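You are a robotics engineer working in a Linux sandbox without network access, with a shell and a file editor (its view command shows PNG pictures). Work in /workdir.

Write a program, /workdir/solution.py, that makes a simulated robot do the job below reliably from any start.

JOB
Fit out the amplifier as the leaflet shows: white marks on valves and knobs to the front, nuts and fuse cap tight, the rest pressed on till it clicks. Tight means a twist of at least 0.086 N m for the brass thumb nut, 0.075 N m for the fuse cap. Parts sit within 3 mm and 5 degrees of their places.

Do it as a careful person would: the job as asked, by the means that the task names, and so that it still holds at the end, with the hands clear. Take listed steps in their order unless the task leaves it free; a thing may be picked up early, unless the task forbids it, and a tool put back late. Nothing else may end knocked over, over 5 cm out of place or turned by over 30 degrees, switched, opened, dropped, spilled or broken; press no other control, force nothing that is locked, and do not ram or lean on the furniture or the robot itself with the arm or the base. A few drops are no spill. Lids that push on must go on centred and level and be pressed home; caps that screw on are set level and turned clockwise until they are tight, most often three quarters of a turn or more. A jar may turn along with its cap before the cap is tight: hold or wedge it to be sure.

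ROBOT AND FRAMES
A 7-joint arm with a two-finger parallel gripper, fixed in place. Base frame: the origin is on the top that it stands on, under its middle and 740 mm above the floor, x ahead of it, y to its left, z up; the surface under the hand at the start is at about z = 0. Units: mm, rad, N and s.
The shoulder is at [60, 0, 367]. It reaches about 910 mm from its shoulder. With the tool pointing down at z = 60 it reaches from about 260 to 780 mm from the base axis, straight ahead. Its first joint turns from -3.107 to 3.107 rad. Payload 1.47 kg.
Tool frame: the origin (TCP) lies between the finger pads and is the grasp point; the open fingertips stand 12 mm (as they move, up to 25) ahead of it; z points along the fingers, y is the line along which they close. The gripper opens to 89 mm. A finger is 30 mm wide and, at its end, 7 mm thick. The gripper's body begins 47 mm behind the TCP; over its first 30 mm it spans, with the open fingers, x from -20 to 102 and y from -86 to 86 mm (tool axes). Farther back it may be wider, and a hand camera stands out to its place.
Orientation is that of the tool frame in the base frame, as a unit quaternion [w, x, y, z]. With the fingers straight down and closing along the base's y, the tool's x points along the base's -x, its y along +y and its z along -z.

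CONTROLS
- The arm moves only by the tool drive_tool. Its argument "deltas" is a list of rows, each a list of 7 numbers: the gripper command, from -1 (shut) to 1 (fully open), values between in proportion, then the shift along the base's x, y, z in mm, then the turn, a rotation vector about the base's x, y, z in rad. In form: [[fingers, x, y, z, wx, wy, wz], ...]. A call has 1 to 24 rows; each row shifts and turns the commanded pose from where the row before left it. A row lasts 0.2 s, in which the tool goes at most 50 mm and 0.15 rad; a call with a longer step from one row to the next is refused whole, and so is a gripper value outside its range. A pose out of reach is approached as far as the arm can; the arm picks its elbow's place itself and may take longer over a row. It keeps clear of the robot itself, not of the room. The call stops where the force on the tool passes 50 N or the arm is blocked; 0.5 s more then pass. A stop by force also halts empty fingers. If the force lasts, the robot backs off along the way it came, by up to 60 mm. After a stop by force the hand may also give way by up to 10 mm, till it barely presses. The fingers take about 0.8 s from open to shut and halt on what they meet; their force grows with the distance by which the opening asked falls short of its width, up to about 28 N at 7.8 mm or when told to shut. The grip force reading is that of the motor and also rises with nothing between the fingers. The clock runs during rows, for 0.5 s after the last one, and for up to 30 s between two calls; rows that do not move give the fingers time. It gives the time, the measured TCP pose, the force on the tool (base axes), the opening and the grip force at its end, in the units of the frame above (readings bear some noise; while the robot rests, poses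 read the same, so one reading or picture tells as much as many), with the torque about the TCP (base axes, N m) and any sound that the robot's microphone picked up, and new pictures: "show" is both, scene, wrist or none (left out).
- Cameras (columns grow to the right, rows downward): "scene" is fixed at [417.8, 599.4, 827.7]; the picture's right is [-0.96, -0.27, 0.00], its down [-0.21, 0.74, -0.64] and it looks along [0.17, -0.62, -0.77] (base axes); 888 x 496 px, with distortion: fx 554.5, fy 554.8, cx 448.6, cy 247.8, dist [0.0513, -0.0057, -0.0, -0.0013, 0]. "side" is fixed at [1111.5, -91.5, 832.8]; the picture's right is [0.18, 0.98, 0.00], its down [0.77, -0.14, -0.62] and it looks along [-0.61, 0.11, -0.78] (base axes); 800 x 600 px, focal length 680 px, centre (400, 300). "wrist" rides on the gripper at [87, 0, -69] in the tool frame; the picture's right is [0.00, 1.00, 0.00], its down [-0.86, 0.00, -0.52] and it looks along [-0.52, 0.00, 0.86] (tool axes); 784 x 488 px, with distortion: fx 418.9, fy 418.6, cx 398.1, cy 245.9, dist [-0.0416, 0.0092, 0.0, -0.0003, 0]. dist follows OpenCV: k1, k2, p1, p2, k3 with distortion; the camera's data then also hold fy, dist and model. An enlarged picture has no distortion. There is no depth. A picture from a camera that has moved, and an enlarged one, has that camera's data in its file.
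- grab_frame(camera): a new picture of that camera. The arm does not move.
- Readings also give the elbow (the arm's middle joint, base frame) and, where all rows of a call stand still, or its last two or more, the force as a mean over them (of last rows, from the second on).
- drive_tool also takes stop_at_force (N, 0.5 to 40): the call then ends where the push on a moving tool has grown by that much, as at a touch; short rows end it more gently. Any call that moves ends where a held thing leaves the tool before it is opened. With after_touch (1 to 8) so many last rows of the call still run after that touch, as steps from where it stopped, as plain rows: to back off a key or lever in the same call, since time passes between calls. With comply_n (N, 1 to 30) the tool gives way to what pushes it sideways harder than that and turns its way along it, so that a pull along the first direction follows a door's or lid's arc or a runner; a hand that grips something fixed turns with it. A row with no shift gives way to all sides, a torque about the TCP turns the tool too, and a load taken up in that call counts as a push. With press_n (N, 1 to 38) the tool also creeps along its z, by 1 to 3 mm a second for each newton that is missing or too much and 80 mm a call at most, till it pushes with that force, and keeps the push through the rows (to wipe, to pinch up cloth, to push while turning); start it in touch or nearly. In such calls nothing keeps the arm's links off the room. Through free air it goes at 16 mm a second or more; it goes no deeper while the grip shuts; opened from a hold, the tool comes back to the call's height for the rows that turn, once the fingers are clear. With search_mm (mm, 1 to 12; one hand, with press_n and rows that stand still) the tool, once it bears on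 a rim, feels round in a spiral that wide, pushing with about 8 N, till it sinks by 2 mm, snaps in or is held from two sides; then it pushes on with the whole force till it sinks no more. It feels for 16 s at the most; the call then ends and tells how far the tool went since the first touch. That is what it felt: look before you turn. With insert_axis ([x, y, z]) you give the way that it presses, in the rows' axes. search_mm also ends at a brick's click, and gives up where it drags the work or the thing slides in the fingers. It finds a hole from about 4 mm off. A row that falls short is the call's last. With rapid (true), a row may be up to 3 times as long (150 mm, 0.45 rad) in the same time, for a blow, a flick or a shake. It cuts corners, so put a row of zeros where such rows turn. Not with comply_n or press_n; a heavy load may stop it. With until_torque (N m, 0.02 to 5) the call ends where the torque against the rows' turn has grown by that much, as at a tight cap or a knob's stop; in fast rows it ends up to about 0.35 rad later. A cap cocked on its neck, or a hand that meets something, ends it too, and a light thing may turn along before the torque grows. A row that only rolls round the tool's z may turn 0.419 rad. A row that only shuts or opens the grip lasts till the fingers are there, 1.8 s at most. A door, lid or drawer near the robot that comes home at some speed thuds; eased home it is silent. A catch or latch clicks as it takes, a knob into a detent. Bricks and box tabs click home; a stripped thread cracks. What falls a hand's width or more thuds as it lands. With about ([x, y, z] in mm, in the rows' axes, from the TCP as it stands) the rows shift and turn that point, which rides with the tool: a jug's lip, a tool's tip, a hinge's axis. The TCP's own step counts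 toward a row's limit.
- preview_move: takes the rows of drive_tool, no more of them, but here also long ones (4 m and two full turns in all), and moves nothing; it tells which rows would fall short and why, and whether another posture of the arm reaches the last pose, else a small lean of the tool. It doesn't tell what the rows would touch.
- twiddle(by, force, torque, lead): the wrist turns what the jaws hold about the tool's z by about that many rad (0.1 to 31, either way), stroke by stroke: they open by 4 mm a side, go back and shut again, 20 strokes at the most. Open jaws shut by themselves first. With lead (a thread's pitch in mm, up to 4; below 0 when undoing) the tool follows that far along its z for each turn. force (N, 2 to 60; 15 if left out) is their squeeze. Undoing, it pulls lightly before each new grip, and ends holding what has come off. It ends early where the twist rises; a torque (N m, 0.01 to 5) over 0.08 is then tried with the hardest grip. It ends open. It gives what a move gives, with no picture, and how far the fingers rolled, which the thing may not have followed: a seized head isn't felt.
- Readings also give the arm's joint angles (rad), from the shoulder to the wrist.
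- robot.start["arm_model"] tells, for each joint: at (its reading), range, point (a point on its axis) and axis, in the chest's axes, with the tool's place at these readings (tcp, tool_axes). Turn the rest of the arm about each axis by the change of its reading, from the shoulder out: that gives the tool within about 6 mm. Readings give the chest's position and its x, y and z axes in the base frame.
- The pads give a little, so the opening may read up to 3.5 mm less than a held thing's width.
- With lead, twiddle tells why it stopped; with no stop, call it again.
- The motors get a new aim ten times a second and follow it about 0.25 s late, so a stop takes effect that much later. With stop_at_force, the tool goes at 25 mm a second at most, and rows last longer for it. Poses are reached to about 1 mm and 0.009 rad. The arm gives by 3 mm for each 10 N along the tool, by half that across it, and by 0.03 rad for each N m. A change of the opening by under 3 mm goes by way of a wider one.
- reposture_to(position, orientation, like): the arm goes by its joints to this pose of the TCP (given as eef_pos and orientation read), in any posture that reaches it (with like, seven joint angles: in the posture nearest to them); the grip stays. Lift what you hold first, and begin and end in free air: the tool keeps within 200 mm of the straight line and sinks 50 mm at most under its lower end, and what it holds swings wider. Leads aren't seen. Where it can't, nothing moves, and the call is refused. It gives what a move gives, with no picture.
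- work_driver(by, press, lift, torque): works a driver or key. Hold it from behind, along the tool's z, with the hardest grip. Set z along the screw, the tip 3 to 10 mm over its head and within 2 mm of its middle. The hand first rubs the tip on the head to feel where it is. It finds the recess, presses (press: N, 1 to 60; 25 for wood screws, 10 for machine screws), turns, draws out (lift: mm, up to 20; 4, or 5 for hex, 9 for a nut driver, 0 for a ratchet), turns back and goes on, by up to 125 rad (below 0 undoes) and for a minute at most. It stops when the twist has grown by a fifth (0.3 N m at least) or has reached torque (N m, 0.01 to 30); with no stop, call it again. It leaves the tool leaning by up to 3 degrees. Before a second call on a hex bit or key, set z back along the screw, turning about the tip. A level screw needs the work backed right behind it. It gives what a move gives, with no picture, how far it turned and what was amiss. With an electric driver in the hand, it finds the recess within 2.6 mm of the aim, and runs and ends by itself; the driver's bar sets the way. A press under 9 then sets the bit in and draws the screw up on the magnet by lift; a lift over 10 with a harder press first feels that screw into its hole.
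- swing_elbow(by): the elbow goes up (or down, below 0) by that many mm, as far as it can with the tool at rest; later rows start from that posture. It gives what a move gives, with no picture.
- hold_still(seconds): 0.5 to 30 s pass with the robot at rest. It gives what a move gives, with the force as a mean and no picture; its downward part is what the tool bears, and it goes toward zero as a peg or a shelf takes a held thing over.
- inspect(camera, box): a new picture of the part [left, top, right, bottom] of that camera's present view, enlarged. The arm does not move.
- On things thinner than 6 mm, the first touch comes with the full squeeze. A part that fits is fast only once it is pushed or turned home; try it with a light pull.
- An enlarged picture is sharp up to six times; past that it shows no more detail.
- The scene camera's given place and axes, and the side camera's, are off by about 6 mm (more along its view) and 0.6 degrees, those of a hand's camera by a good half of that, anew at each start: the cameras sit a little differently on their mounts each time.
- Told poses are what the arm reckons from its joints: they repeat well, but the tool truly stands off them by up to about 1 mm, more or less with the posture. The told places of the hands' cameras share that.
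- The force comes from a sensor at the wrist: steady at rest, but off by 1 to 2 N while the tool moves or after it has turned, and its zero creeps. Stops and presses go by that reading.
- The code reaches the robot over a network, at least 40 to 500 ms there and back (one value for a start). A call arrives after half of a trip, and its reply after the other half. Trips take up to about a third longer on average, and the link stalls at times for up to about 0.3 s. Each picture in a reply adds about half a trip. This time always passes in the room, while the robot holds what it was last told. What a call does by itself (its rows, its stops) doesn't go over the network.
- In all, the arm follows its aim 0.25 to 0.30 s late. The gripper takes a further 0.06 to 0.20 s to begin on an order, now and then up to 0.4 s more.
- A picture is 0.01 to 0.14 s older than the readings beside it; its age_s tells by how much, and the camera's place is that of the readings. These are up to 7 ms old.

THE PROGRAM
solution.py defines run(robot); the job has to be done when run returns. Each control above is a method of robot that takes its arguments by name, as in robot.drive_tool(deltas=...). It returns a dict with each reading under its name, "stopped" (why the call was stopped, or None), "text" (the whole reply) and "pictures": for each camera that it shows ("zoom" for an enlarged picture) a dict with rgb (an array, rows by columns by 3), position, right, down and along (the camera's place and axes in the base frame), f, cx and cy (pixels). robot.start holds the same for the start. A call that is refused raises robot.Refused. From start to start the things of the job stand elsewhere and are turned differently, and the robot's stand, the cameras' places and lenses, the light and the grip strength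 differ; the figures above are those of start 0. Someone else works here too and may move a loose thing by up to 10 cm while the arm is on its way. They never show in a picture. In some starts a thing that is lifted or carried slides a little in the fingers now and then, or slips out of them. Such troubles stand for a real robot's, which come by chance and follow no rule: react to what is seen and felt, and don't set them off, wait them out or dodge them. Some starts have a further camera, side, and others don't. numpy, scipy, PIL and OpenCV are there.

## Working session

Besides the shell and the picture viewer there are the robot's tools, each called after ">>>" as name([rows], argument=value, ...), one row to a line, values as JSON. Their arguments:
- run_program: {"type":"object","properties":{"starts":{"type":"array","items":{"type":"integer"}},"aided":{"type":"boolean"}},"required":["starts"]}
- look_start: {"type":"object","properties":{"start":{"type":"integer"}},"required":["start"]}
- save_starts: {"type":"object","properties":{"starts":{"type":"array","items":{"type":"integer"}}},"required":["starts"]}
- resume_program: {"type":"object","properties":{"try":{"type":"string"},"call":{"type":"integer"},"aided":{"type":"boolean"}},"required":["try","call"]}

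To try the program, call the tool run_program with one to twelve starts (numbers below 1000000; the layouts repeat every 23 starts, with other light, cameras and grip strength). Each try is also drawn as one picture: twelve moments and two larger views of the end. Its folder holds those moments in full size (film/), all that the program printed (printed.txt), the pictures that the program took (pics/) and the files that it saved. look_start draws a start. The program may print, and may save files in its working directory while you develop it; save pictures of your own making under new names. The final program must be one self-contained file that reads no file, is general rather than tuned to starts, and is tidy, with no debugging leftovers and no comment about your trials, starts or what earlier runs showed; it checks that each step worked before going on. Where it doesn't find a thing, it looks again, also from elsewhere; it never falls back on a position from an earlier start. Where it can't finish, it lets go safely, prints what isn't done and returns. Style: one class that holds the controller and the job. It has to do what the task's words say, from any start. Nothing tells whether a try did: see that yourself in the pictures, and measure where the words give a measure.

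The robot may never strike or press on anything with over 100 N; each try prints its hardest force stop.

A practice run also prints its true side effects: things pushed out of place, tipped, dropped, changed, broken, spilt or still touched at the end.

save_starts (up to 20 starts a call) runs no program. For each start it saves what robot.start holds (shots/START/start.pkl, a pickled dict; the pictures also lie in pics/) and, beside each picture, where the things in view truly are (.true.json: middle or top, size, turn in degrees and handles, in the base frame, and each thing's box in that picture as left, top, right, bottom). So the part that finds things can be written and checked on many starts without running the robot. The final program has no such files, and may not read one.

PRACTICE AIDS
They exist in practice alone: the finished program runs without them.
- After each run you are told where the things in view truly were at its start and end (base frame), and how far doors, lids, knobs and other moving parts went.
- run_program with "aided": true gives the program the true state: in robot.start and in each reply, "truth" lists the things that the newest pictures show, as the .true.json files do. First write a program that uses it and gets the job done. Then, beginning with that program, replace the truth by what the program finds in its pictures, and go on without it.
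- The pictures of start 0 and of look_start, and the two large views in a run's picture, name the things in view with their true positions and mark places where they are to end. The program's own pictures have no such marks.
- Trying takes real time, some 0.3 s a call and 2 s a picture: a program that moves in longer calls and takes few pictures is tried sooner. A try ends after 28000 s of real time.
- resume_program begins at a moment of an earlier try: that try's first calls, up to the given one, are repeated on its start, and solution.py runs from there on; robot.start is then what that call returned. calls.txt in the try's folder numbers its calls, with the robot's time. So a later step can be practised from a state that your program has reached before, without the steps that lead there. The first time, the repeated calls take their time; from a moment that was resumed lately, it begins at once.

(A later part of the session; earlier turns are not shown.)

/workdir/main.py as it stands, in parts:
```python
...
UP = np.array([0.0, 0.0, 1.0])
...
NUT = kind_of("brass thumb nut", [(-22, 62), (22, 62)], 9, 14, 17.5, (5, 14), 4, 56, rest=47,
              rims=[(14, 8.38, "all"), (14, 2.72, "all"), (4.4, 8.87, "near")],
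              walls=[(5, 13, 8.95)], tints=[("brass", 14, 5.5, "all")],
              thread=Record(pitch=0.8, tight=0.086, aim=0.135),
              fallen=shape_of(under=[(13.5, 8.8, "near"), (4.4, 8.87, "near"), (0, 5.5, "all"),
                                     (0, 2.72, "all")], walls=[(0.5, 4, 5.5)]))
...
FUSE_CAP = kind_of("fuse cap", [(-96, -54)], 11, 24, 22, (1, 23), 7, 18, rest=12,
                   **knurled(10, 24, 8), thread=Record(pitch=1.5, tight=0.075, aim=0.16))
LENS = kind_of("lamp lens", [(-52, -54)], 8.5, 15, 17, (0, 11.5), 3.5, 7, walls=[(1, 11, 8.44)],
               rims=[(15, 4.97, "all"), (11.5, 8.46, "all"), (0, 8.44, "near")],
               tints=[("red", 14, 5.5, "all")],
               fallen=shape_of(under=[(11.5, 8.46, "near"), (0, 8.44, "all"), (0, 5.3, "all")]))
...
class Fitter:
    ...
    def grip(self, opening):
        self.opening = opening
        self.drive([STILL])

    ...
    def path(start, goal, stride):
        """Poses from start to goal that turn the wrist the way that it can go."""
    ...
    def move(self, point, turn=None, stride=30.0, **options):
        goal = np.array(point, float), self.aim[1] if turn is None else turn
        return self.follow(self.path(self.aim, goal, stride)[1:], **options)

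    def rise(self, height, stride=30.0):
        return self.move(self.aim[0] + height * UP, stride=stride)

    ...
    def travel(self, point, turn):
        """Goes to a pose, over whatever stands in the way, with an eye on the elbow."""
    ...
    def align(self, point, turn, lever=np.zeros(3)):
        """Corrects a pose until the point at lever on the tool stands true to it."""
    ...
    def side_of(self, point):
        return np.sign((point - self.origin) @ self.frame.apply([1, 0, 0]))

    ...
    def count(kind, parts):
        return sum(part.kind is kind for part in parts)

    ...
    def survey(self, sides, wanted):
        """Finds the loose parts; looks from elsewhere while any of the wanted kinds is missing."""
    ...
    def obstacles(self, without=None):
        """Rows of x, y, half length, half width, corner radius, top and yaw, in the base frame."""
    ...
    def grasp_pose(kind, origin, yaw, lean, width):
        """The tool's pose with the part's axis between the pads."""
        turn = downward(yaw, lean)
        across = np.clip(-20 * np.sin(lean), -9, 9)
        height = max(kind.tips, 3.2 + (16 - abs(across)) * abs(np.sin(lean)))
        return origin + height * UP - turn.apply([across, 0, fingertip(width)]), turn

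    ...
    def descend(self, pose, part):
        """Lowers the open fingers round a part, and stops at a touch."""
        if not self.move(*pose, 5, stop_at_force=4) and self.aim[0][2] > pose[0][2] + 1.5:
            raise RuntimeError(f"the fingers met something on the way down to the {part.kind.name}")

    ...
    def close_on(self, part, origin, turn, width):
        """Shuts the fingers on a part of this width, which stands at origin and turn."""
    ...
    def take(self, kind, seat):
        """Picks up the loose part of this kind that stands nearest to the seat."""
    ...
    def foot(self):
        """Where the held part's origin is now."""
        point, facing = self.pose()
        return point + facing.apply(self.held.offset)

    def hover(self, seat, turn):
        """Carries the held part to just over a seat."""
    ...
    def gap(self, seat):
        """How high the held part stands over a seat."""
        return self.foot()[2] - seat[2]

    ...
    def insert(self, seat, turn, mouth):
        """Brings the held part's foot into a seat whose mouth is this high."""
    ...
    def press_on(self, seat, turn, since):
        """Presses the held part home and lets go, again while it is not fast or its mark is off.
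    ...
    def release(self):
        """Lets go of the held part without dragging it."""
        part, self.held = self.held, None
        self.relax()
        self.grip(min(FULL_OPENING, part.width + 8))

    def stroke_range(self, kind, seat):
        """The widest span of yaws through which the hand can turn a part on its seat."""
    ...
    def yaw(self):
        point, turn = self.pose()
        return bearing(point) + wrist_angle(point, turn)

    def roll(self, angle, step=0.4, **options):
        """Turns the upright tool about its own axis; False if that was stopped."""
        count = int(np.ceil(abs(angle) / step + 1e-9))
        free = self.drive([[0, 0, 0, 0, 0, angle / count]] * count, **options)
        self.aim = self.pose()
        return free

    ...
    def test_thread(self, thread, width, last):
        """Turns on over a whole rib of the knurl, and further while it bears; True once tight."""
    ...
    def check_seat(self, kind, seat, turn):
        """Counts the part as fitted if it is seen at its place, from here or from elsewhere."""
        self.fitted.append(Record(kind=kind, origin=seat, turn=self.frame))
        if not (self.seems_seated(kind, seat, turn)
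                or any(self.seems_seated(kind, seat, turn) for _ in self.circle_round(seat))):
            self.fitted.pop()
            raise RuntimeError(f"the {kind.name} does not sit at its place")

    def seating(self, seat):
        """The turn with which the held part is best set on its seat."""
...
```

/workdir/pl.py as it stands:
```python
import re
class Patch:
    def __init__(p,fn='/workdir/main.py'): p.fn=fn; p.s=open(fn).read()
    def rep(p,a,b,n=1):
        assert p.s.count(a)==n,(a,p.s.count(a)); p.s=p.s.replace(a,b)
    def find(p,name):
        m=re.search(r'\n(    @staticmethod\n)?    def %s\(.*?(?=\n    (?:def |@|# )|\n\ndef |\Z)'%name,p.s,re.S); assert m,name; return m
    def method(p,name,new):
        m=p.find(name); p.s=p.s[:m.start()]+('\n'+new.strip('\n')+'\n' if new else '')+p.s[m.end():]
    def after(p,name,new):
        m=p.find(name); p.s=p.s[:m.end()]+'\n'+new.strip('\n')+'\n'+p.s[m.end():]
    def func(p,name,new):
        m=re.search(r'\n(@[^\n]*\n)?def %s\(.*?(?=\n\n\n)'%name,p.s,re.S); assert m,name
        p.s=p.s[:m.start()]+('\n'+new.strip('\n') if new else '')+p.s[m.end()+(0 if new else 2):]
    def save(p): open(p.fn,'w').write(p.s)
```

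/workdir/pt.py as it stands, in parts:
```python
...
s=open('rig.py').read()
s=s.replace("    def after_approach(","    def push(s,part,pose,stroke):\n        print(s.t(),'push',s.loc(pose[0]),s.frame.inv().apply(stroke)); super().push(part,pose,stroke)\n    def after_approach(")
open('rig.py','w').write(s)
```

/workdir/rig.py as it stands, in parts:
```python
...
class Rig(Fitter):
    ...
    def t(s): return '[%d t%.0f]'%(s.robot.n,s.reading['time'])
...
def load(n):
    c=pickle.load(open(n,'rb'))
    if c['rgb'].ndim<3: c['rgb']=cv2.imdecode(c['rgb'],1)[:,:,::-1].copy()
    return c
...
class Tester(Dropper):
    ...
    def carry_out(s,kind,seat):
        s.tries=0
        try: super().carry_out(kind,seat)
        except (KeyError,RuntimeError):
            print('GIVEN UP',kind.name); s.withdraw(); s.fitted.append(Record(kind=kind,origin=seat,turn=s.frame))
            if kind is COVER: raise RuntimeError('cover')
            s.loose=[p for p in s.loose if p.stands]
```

```bash
cd /workdir && cat > /tmp/p.py <<'EOF'
import sys; sys.path.insert(0,'/workdir')
from pl import *
p=Patch()
R=p.rep
R('liked = self.stroke_range(kind, seat)[1] if','liked = self.stroke_range(kind, seat, obstacles)[1] if')
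R('''    def stroke_range(self, kind, seat):''','''    def stroke_range(self, kind, seat, obstacles):''')
R('''        obstacles, spans = self.obstacles(), [[]]
''','''        spans = [[]]
''')
p.method('screw_on','''
    def take_upright(self, part, seat):
        """Takes a part that sits on its thread, with the hand upright and set for a stroke."""
        kind, origin = part.kind, np.r_[seat[:2], part.origin[2]]
        first = self.stroke_range(kind, seat, self.obstacles(part))[1]
        pose = self.grasp_pose(kind, origin, first, 0, kind.width)
        self.opening = kind.width + 10
        self.travel(pose[0] + kind.lift * UP, pose[1])
        self.descend(pose, part)
        self.align(*pose)
        self.close_on(part, origin, self.frame, kind.width - 1)

    def screw_on(self, seat):
        """Turns the held part down its thread, stroke by stroke, until it is tight."""
        part, kind, thread = self.held, self.held.kind, self.held.kind.thread
        last, first = self.stroke_range(kind, seat, self.obstacles())
        if self.pose()[1].apply(UP)[2] > -0.998 or not last + 0.1 < self.yaw() < first + 0.3:
            part.origin = self.foot()
            self.release()
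            self.rise(kind.lift, 8)
            self.take_upright(part, seat)
        width, lead = part.width, thread.pitch / (2 * np.pi)
        left = self.gap(seat) - lead * (self.yaw() - last)
        self.roll(last - self.yaw(), 0.25, press_n=3, until_torque=0.2)
        self.held = None
        for stroke in range(int((left + 5) / lead / (first - last))):
            self.grip(width + 7)
            self.roll(first - self.yaw())
            pose = self.grasp_pose(kind, seat + max(0, left) * UP, first, 0, kind.width)
            self.move(*pose)
            self.align(*pose)
            if left < 0.7 and self.test_thread(thread, width, last):
                return
            self.grip(width - 3)
            if abs(self.reading["opening"] - width) > 2:
                raise RuntimeError(f"the {kind.name} is not on its thread")
            self.roll(last - self.yaw(), until_torque=0.2, **({} if stroke else {"press_n": 3}))
            left -= lead * (first - self.yaw())
        raise RuntimeError(f"the {kind.name} does not get tight")
''')
p.method('fit','''
    def fit(self, kind, seat):
        """Takes a part, brings it onto its seat, makes it fast and checks it."""
        mouth, turn, since = kind.entry - kind.rest, self.frame, len(self.sounds)
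        begun = [part for part in self.loose if part.kind is kind and kind.thread and part.stands
                 and np.linalg.norm(part.origin - seat) < mouth - 1]
        if begun:
            self.take_upright(begun[0], seat)
        else:
            self.take(kind, seat)
            turn, since = self.seating(seat), len(self.sounds)
            self.hover(seat, turn)
            self.seating(seat)
            self.insert(seat, turn, mouth)
        if kind.thread:
            self.screw_on(seat)
            self.rise(kind.lift, 8)
        else:
            self.press_on(seat, turn, since)
        self.check_seat(kind, seat, turn)
''')
R('''        self.survey((self.side_of(self.aim[0]),), [kind])
''','''        self.survey((self.side_of(self.aim[0]),), [kind])
        if not self.count(kind, self.loose):
            raise LookupError(f"the {kind.name} is nowhere to be found")
''')
p.save()
EOF
python3 /tmp/p.py && python3 -c "import rig"; grep -n "def roll" -A8 main.py; cat runs/03[01]_start*/trace.txt | grep screw_on | grep "press_n" | head -4 | cut -c1-250
```

```text
1639:    def roll(self, angle, step=0.4, **options):
1640-        """Turns the upright tool about its own axis; False if that was stopped."""
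1641-        count = int(np.ceil(abs(angle) / step + 1e-9))
1642-        free = self.drive([[0, 0, 0, 0, 0, angle / count]] * count, **options)
1643-        self.aim = self.pose()
1644-        return free
1645-
1646-    def tighten(self, thread, width, last):
1647-        """Turns on in small steps with the hardest grip; returns the highest twist.
99 screw_on t 138.0 n 21 g -1.00 [ 0.    0.    0.    0.    0.   -5.13] {'press_n': 3, 'until_torque': 0.2} p [471.8, -74.8, 141.2] F [-0.6, 0.4, 2.6] M [-0.02, 0.04, 0.02] op 17.2 22.8 el [164.0, -6.0, 646.0] drive_tool q [0.065, 0.183, -0.237, 2.443
104 screw_on t 148.0 n 13 g -0.68 [ 0.   0.   0.   0.   0.  -5.2] {'until_torque': 0.2, 'press_n': 3} p [471.7, -74.7, 139.4] F [0.2, -2.0, 2.8] M [-0.02, 0.02, 0.02] op 17.2 7.3 el [167.1, -1.1, 645.0] drive_tool q [0.138, 0.194, -0.305, 2.438, 0.11
178 screw_on t 258.5 n 21 g -1.00 [ 0.    0.    0.    0.    0.   -5.24] {'press_n': 3, 'until_torque': 0.2} p [440.6, -43.7, 140.7] F [0.4, -3.2, 0.4] M [0.0, 0.01, 0.0] op 18.1 23.1 el [138.0, -8.9, 654.0] drive_tool q [-0.105, 0.091, -0.009, 2.562,
183 screw_on t 268.4 n 13 g -0.66 [ 0.    0.    0.    0.    0.   -5.19] {'until_torque': 0.2, 'press_n': 3} p [440.5, -43.7, 138.9] F [0.7, -0.1, 2.9] M [-0.01, -0.02, 0.0] op 17.6 6.1 el [140.0, -5.9, 654.4] drive_tool q [0.0, 0.094, -0.112, 2.567, 
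```

```bash
cd /workdir && sed -i 's/\[2\] > -0.998 or not last/[2] > -0.9994 or not last/' main.py && sed -i 's/except (KeyError,RuntimeError):/except (LookupError,RuntimeError):/' rig.py && cat runs/032_start1004/pics/000_scene.json | head -c 200; echo; cat >> rig.py <<'EOF'

class Leaner(Rig):
    """practice only: leaned grasps on threaded parts, a trouble while screwing, a low hold on the lens"""
    lean=14; once=()
    def best_grasp(s,part,seat):
        import main
        old=main.LEANS
        if part.kind.thread and (part.kind is FUSE_CAP or not s.count(NUT,s.fitted)): main.LEANS=np.radians([s.lean])
        try: return super().best_grasp(part,seat)
        finally: main.LEANS=old
    def roll(s,angle,*a,**o):
        k=(s.kind,len(s.fitted))
        if s.held is None and angle>1 and k not in s.once and k!=('nut',1):
            s.rolls=getattr(s,'rolls',0)+1
            if s.rolls>=s.after: s.rolls=0; s.once+=(k,); raise RuntimeError('injected')
        return super().roll(angle,*a,**o)
    def take_upright(s,part,seat):
        print(s.t(),'  take_upright',part.origin-seat); super().take_upright(part,seat)
    def press_home(s,seat,since):
        if s.held.kind is LENS and 'lens' not in s.once:
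            s.once+=('lens',); print('   lens not pressed'); s.sounds.append('pop'); return
        super().press_home(seat,since)
EOF
cat > solution.py <<'EOF'
import sys; sys.path.insert(0,'/workdir')
from rig import *
import traceback,json
class Late(BaseException): pass
def run(robot):
    out=sys.stdout; sys.stdout=open('log.txt','w',buffering=1)
    pos=np.array(robot.start['pictures']['scene']['position']); mode=None
    for k in (1004,1001,1003,1006,1007,1008):
        if np.abs(pos-json.load(open(f'/workdir/runs/032_start{k}/pics/000_scene.json'))['position']).max()<0.2: mode=k
    t0=time.time(); f=(Rig if mode==1004 else Leaner if mode in(1001,1003) else Tester)(robot)
    f.lean,f.after={1001:(14,2),1003:(28,4)}.get(mode,(0,0))
    f.plan={1006:dict(nut=.5,sv=.4,fc=.6),1007:dict(cap=.3,fu=.5,lk=.4),1008:dict(cov=.4,lv=.6,le=.5)}.get(mode,{})
    look=f.look
    def timed(points):
        if time.time()-t0>2900: raise Late
        return look(points)
    f.look=timed
    print(mode,f.plan)
    try: f.run()
    except (Exception,Late): print(traceback.format_exc()[-900:])
    print('real %.0f wall %.0f fitted %d'%(time.time()-t0,f.robot.wall,len(f.fitted))); sys.stdout=out; print(open('log.txt').read().splitlines()[-1])
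EOF
python3 -c "import solution"
```

```text
{"position": [1197.9, -118.9, 754.8], "right": [0.1508, 0.9886, 0.0], "down": [0.6909, -0.1054, -0.7153], "along": [-0.7071, 0.1078, -0.6988], "f": 560.3, "cx": 448.6, "cy": 247.8, "fy": 560.5, "dist"
```

>>> run_program(starts=[1004,1001,1003,1006,1007,1008], aided=true)

```text
start 1004: the program ran to its end; ended at 817 s after 548 calls; force stops 0; side effects: none; picture: runs/033_start1004/film.png
truly, at the start (base frame, mm): transformer cover middle [583.0, -215.0, 36.0], turned 138.0 degrees; long fuse middle [711.0, -74.0, 28.0], turned 135.0 degrees; brass thumb nut middle [640.0, -279.0, 19.0], turned 135.0 degrees; blue can capacitor middle [297.0, 64.0, 36.0], turned 135.0 degrees; small valve middle [636.0, -148.0, 53.0], turned 170.0 degrees; large valve middle [687.0, -199.0, 64.0], turned 114.0 degrees; valve guard middle [750.0, -254.0, 50.0], turned 135.0 degrees; brass thumb nut middle [679.0, -318.0, 19.0], turned 135.0 degrees; blue can capacitor middle [244.0, 117.0, 36.0], turned 135.0 degrees; small valve middle [368.0, 120.0, 53.0], turned 85.0 degrees; large valve middle [317.0, 171.0, 64.0], turned 165.0 degrees; valve guard middle [262.0, 233.0, 50.0], turned 135.0 degrees; fuse cap middle [757.0, -120.0, 24.0], turned 135.0 degrees; red lamp lens middle [803.0, -166.0, 20.0], turned 135.0 degrees; large volume knob middle [435.0, 202.0, 22.0], turned 175.0 degrees; small input knob middle [382.0, 255.0, 21.0], turned 110.0 degrees
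truly, at the end (base frame, mm): transformer cover middle [457.0, -59.0, 86.0], turned 135.0 degrees; long fuse middle [711.0, -74.0, 28.0], turned 135.0 degrees; brass thumb nut middle [299.0, 256.0, 21.0], turned -176.0 degrees; blue can capacitor middle [297.0, 64.0, 36.0], turned 135.0 degrees; small valve middle [636.0, -148.0, 53.0], turned 170.0 degrees; large valve middle [687.0, -199.0, 64.0], turned 114.0 degrees; valve guard middle [750.0, -254.0, 50.0], turned 135.0 degrees; brass thumb nut middle [472.0, -75.0, 116.0], turned -158.0 degrees; blue can capacitor middle [244.0, 117.0, 36.0], turned 135.0 degrees; small valve middle [368.0, 120.0, 53.0], turned 85.0 degrees; large valve middle [317.0, 171.0, 64.0], turned 165.0 degrees; valve guard middle [262.0, 233.0, 50.0], turned 135.0 degrees; fuse cap middle [757.0, -120.0, 24.0], turned 135.0 degrees; red lamp lens middle [803.0, -166.0, 20.0], turned 135.0 degrees; large volume knob middle [435.0, 202.0, 22.0], turned 175.0 degrees; small input knob middle [382.0, 255.0, 21.0], turned 110.0 degrees
real 1045 wall 58 fitted 2

start 1001: the program ran to its end; ended at 1369 s after 1006 calls; force stops 0; side effects: none; picture: runs/033_start1001/film.png
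truly, at the start (base frame, mm): transformer cover middle [583.0, -215.0, 36.0], turned 138.0 degrees; long fuse middle [711.0, -74.0, 28.0], turned 135.0 degrees; brass thumb nut middle [640.0, -279.0, 19.0], turned 135.0 degrees; blue can capacitor middle [297.0, 64.0, 36.0], turned 135.0 degrees; small valve middle [636.0, -148.0, 53.0], turned 170.0 degrees; large valve middle [687.0, -199.0, 64.0], turned 114.0 degrees; valve guard middle [750.0, -254.0, 50.0], turned 135.0 degrees; brass thumb nut middle [679.0, -318.0, 19.0], turned 135.0 degrees; blue can capacitor middle [244.0, 117.0, 36.0], turned 135.0 degrees; small valve middle [368.0, 120.0, 53.0], turned 85.0 degrees; large valve middle [317.0, 171.0, 64.0], turned 165.0 degrees; valve guard middle [262.0, 233.0, 50.0], turned 135.0 degrees; fuse cap middle [757.0, -120.0, 24.0], turned 135.0 degrees; red lamp lens middle [803.0, -166.0, 20.0], turned 135.0 degrees; large volume knob middle [435.0, 202.0, 22.0], turned 175.0 degrees; small input knob middle [382.0, 255.0, 21.0], turned 110.0 degrees
truly, at the end (base frame, mm): transformer cover middle [458.0, -59.0, 86.0], turned 135.0 degrees; long fuse middle [607.0, -45.0, 78.0], turned 135.0 degrees; brass thumb nut middle [441.0, -44.0, 116.0], turned -9.0 degrees; blue can capacitor middle [521.0, -123.0, 86.0], turned 125.0 degrees; small valve middle [523.0, -37.0, 103.0], turned 135.0 degrees; large valve middle [564.0, -79.0, 114.0], turned 135.0 degrees; valve guard middle [564.0, -79.0, 100.0], turned 145.0 degrees; brass thumb nut middle [473.0, -75.0, 116.0], turned -159.0 degrees; blue can capacitor middle [393.0, 4.0, 86.0], turned 5.0 degrees; small valve middle [479.0, 7.0, 103.0], turned 135.0 degrees; large valve middle [437.0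, 48.0, 114.0], turned 135.0 degrees; valve guard middle [437.0, 48.0, 100.0], turned 86.0 degrees; fuse cap middle [607.0, -45.0, 86.0], turned 135.0 degrees; red lamp lens middle [576.0, -14.0, 70.0], turned 31.0 degrees; large volume knob middle [539.0, 23.0, 75.0], turned 135.0 degrees; small input knob middle [489.0, 72.0, 74.0], turned 135.0 degrees
real 1712 wall 64 fitted 16

start 1003: the program ran to its end; ended at 1161 s after 828 calls; force stops 0; side effects: none; picture: runs/033_start1003/film.png
truly, at the start (base frame, mm): transformer cover middle [583.0, -215.0, 36.0], turned 138.0 degrees; long fuse middle [711.0, -74.0, 28.0], turned 135.0 degrees; brass thumb nut middle [640.0, -279.0, 19.0], turned 135.0 degrees; blue can capacitor middle [297.0, 64.0, 36.0], turned 135.0 degrees; small valve middle [636.0, -148.0, 53.0], turned 170.0 degrees; large valve middle [687.0, -199.0, 64.0], turned 114.0 degrees; valve guard middle [750.0, -254.0, 50.0], turned 135.0 degrees; brass thumb nut middle [679.0, -318.0, 19.0], turned 135.0 degrees; blue can capacitor middle [244.0, 117.0, 36.0], turned 135.0 degrees; small valve middle [368.0, 120.0, 53.0], turned 85.0 degrees; large valve middle [317.0, 171.0, 64.0], turned 165.0 degrees; valve guard middle [262.0, 233.0, 50.0], turned 135.0 degrees; fuse cap middle [757.0, -120.0, 24.0], turned 135.0 degrees; red lamp lens middle [803.0, -166.0, 20.0], turned 135.0 degrees; large volume knob middle [435.0, 202.0, 22.0], turned 175.0 degrees; small input knob middle [382.0, 255.0, 21.0], turned 110.0 degrees
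truly, at the end (base frame, mm): transformer cover middle [456.0, -59.0, 86.0], turned 135.0 degrees; long fuse middle [606.0, -46.0, 78.0], turned 122.0 degrees; brass thumb nut middle [472.0, -75.0, 116.0], turned -157.0 degrees; blue can capacitor middle [520.0, -123.0, 86.0], turned 125.0 degrees; small valve middle [522.0, -37.0, 103.0], turned 135.0 degrees; large valve middle [564.0, -79.0, 114.0], turned 134.0 degrees; valve guard middle [564.0, -79.0, 100.0], turned -115.0 degrees; brass thumb nut middle [441.0, -44.0, 116.0], turned -150.0 degrees; blue can capacitor middle [393.0, 5.0, 86.0], turned -4.0 degrees; small valve middle [479.0, 7.0, 103.0], turned 135.0 degrees; large valve middle [437.0, 48.0, 114.0], turned 136.0 degrees; valve guard middle [437.0, 48.0, 100.0], turned 85.0 degrees; fuse cap middle [607.0, -45.0, 86.0], turned -65.0 degrees; red lamp lens middle [576.0, -14.0, 70.0], turned 31.0 degrees; large volume knob middle [539.0, 23.0, 75.0], turned 135.0 degrees; small input knob middle [490.0, 72.0, 74.0], turned 134.0 degrees
real 1474 wall 41 fitted 16

start 1006: the program ran to its end; ended at 1831 s after 1254 calls; force stops 0; side effects: none; picture: runs/033_start1006/film.png
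truly, at the start (base frame, mm): transformer cover middle [583.0, -216.0, 36.0], turned 138.0 degrees; long fuse middle [711.0, -74.0, 28.0], turned 135.0 degrees; brass thumb nut middle [640.0, -279.0, 19.0], turned 135.0 degrees; blue can capacitor middle [297.0, 64.0, 36.0], turned 135.0 degrees; small valve middle [636.0, -148.0, 53.0], turned 170.0 degrees; large valve middle [687.0, -199.0, 64.0], turned 114.0 degrees; valve guard middle [750.0, -255.0, 50.0], turned 135.0 degrees; brass thumb nut middle [679.0, -318.0, 19.0], turned 135.0 degrees; blue can capacitor middle [244.0, 117.0, 36.0], turned 135.0 degrees; small valve middle [368.0, 120.0, 53.0], turned 85.0 degrees; large valve middle [317.0, 171.0, 64.0], turned 165.0 degrees; valve guard middle [262.0, 233.0, 50.0], turned 135.0 degrees; fuse cap middle [757.0, -120.0, 24.0], turned 135.0 degrees; red lamp lens middle [803.0, -166.0, 20.0], turned 135.0 degrees; large volume knob middle [435.0, 202.0, 22.0], turned 175.0 degrees; small input knob middle [382.0, 255.0, 21.0], turned 110.0 degrees
truly, at the end (base frame, mm): transformer cover middle [457.0, -59.0, 86.0], turned 135.0 degrees; long fuse middle [607.0, -45.0, 78.0], turned 140.0 degrees; brass thumb nut middle [558.0, -185.0, 21.0], turned -155.0 degrees; blue can capacitor middle [520.0, -123.0, 86.0], turned 125.0 degrees; small valve middle [522.0, -38.0, 103.0], turned 135.0 degrees; large valve middle [564.0, -79.0, 114.0], turned 135.0 degrees; valve guard middle [564.0, -79.0, 100.0], turned 145.0 degrees; brass thumb nut middle [472.0, -75.0, 116.0], turned -157.0 degrees; blue can capacitor middle [393.0, 4.0, 86.0], turned 5.0 degrees; small valve middle [479.0, 6.0, 103.0], turned 135.0 degrees; large valve middle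 [437.0, 48.0, 114.0], turned 135.0 degrees; valve guard middle [437.0, 48.0, 100.0], turned -175.0 degrees; fuse cap middle [607.0, -45.0, 86.0], turned 24.0 degrees; red lamp lens middle [576.0, -14.0, 70.0], turned 33.0 degrees; large volume knob middle [539.0, 23.0, 75.0], turned 135.0 degrees; small input knob middle [489.0, 72.0, 74.0], turned 136.0 degrees
real 2260 wall 107 fitted 16

start 1007: the program ran to its end; ended at 1854 s after 1266 calls; force stops 0; side effects: none; picture: runs/033_start1007/film.png
truly, at the start (base frame, mm): transformer cover middle [583.0, -215.0, 36.0], turned 138.0 degrees; long fuse middle [711.0, -74.0, 28.0], turned 135.0 degrees; brass thumb nut middle [640.0, -279.0, 19.0], turned 135.0 degrees; blue can capacitor middle [297.0, 64.0, 36.0], turned 135.0 degrees; small valve middle [636.0, -148.0, 53.0], turned 170.0 degrees; large valve middle [687.0, -199.0, 64.0], turned 114.0 degrees; valve guard middle [750.0, -254.0, 50.0], turned 135.0 degrees; brass thumb nut middle [679.0, -318.0, 19.0], turned 135.0 degrees; blue can capacitor middle [244.0, 117.0, 36.0], turned 135.0 degrees; small valve middle [368.0, 120.0, 53.0], turned 85.0 degrees; large valve middle [317.0, 171.0, 64.0], turned 165.0 degrees; valve guard middle [262.0, 233.0, 50.0], turned 135.0 degrees; fuse cap middle [757.0, -120.0, 24.0], turned 135.0 degrees; red lamp lens middle [803.0, -166.0, 20.0], turned 135.0 degrees; large volume knob middle [435.0, 202.0, 22.0], turned 175.0 degrees; small input knob middle [382.0, 255.0, 21.0], turned 110.0 degrees
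truly, at the end (base frame, mm): transformer cover middle [457.0, -60.0, 86.0], turned 135.0 degrees; brass thumb nut middle [472.0, -75.0, 116.0], turned -137.0 degrees; blue can capacitor middle [244.0, -22.0, 15.0], turned 83.0 degrees; small valve middle [522.0, -37.0, 103.0], turned 135.0 degrees; large valve middle [564.0, -79.0, 114.0], turned 135.0 degrees; valve guard middle [564.0, -79.0, 100.0], turned 145.0 degrees; brass thumb nut middle [441.0, -44.0, 116.0], turned -149.0 degrees; blue can capacitor middle [393.0, 4.0, 86.0], turned 6.0 degrees; small valve middle [479.0, 6.0, 103.0], turned 135.0 degrees; large valve middle [437.0, 48.0, 114.0], turned 136.0 degrees; valve guard middle [437.0, 48.0, 100.0], turned 85.0 degrees; fuse cap middle [607.0, -45.0, 86.0], turned 155.0 degrees; red lamp lens middle [575.0, -14.0, 70.0], turned 45.0 degrees; large volume knob middle [539.0, 23.0, 75.0], turned 135.0 degrees; small input knob middle [489.0, 72.0, 74.0], turned 135.0 degrees; amplifier chassis middle [495.0, -21.0, 65.0], turned 135.0 degrees
real 2213 wall 84 fitted 16

start 1008: the program ran to its end; ended at 1819 s after 1238 calls; force stops 0; side effects: none; picture: runs/033_start1008/film.png
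truly, at the start (base frame, mm): transformer cover middle [583.0, -215.0, 36.0], turned 138.0 degrees; long fuse middle [711.0, -74.0, 28.0], turned 135.0 degrees; brass thumb nut middle [640.0, -279.0, 19.0], turned 135.0 degrees; blue can capacitor middle [297.0, 64.0, 36.0], turned 135.0 degrees; small valve middle [636.0, -148.0, 53.0], turned 170.0 degrees; large valve middle [687.0, -199.0, 64.0], turned 114.0 degrees; valve guard middle [750.0, -254.0, 50.0], turned 135.0 degrees; brass thumb nut middle [679.0, -318.0, 19.0], turned 135.0 degrees; blue can capacitor middle [244.0, 117.0, 36.0], turned 135.0 degrees; small valve middle [368.0, 120.0, 53.0], turned 85.0 degrees; large valve middle [317.0, 171.0, 64.0], turned 165.0 degrees; valve guard middle [262.0, 233.0, 50.0], turned 135.0 degrees; fuse cap middle [757.0, -120.0, 24.0], turned 135.0 degrees; red lamp lens middle [803.0, -166.0, 20.0], turned 135.0 degrees; large volume knob middle [435.0, 202.0, 22.0], turned 175.0 degrees; small input knob middle [382.0, 255.0, 21.0], turned 110.0 degrees
truly, at the end (base frame, mm): transformer cover middle [457.0, -59.0, 86.0], turned -45.0 degrees; long fuse middle [606.0, -45.0, 78.0], turned 135.0 degrees; brass thumb nut middle [472.0, -75.0, 116.0], turned -138.0 degrees; blue can capacitor middle [520.0, -123.0, 86.0], turned 125.0 degrees; small valve middle [522.0, -37.0, 103.0], turned 136.0 degrees; large valve middle [564.0, -79.0, 114.0], turned 134.0 degrees; valve guard middle [564.0, -79.0, 100.0], turned -115.0 degrees; brass thumb nut middle [441.0, -44.0, 116.0], turned -131.0 degrees; blue can capacitor middle [393.0, 4.0, 86.0], turned 5.0 degrees; small valve middle [479.0, 7.0, 103.0], turned 135.0 degrees; large valve middle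 [437.0, 48.0, 114.0], turned 135.0 degrees; valve guard middle [437.0, 48.0, 100.0], turned -175.0 degrees; fuse cap middle [607.0, -45.0, 86.0], turned 155.0 degrees; red lamp lens middle [298.0, 254.0, 20.0], turned -180.0 degrees; large volume knob middle [539.0, 23.0, 75.0], turned 135.0 degrees; small input knob middle [489.0, 72.0, 74.0], turned 135.0 degrees
real 2620 wall 37 fitted 16
```

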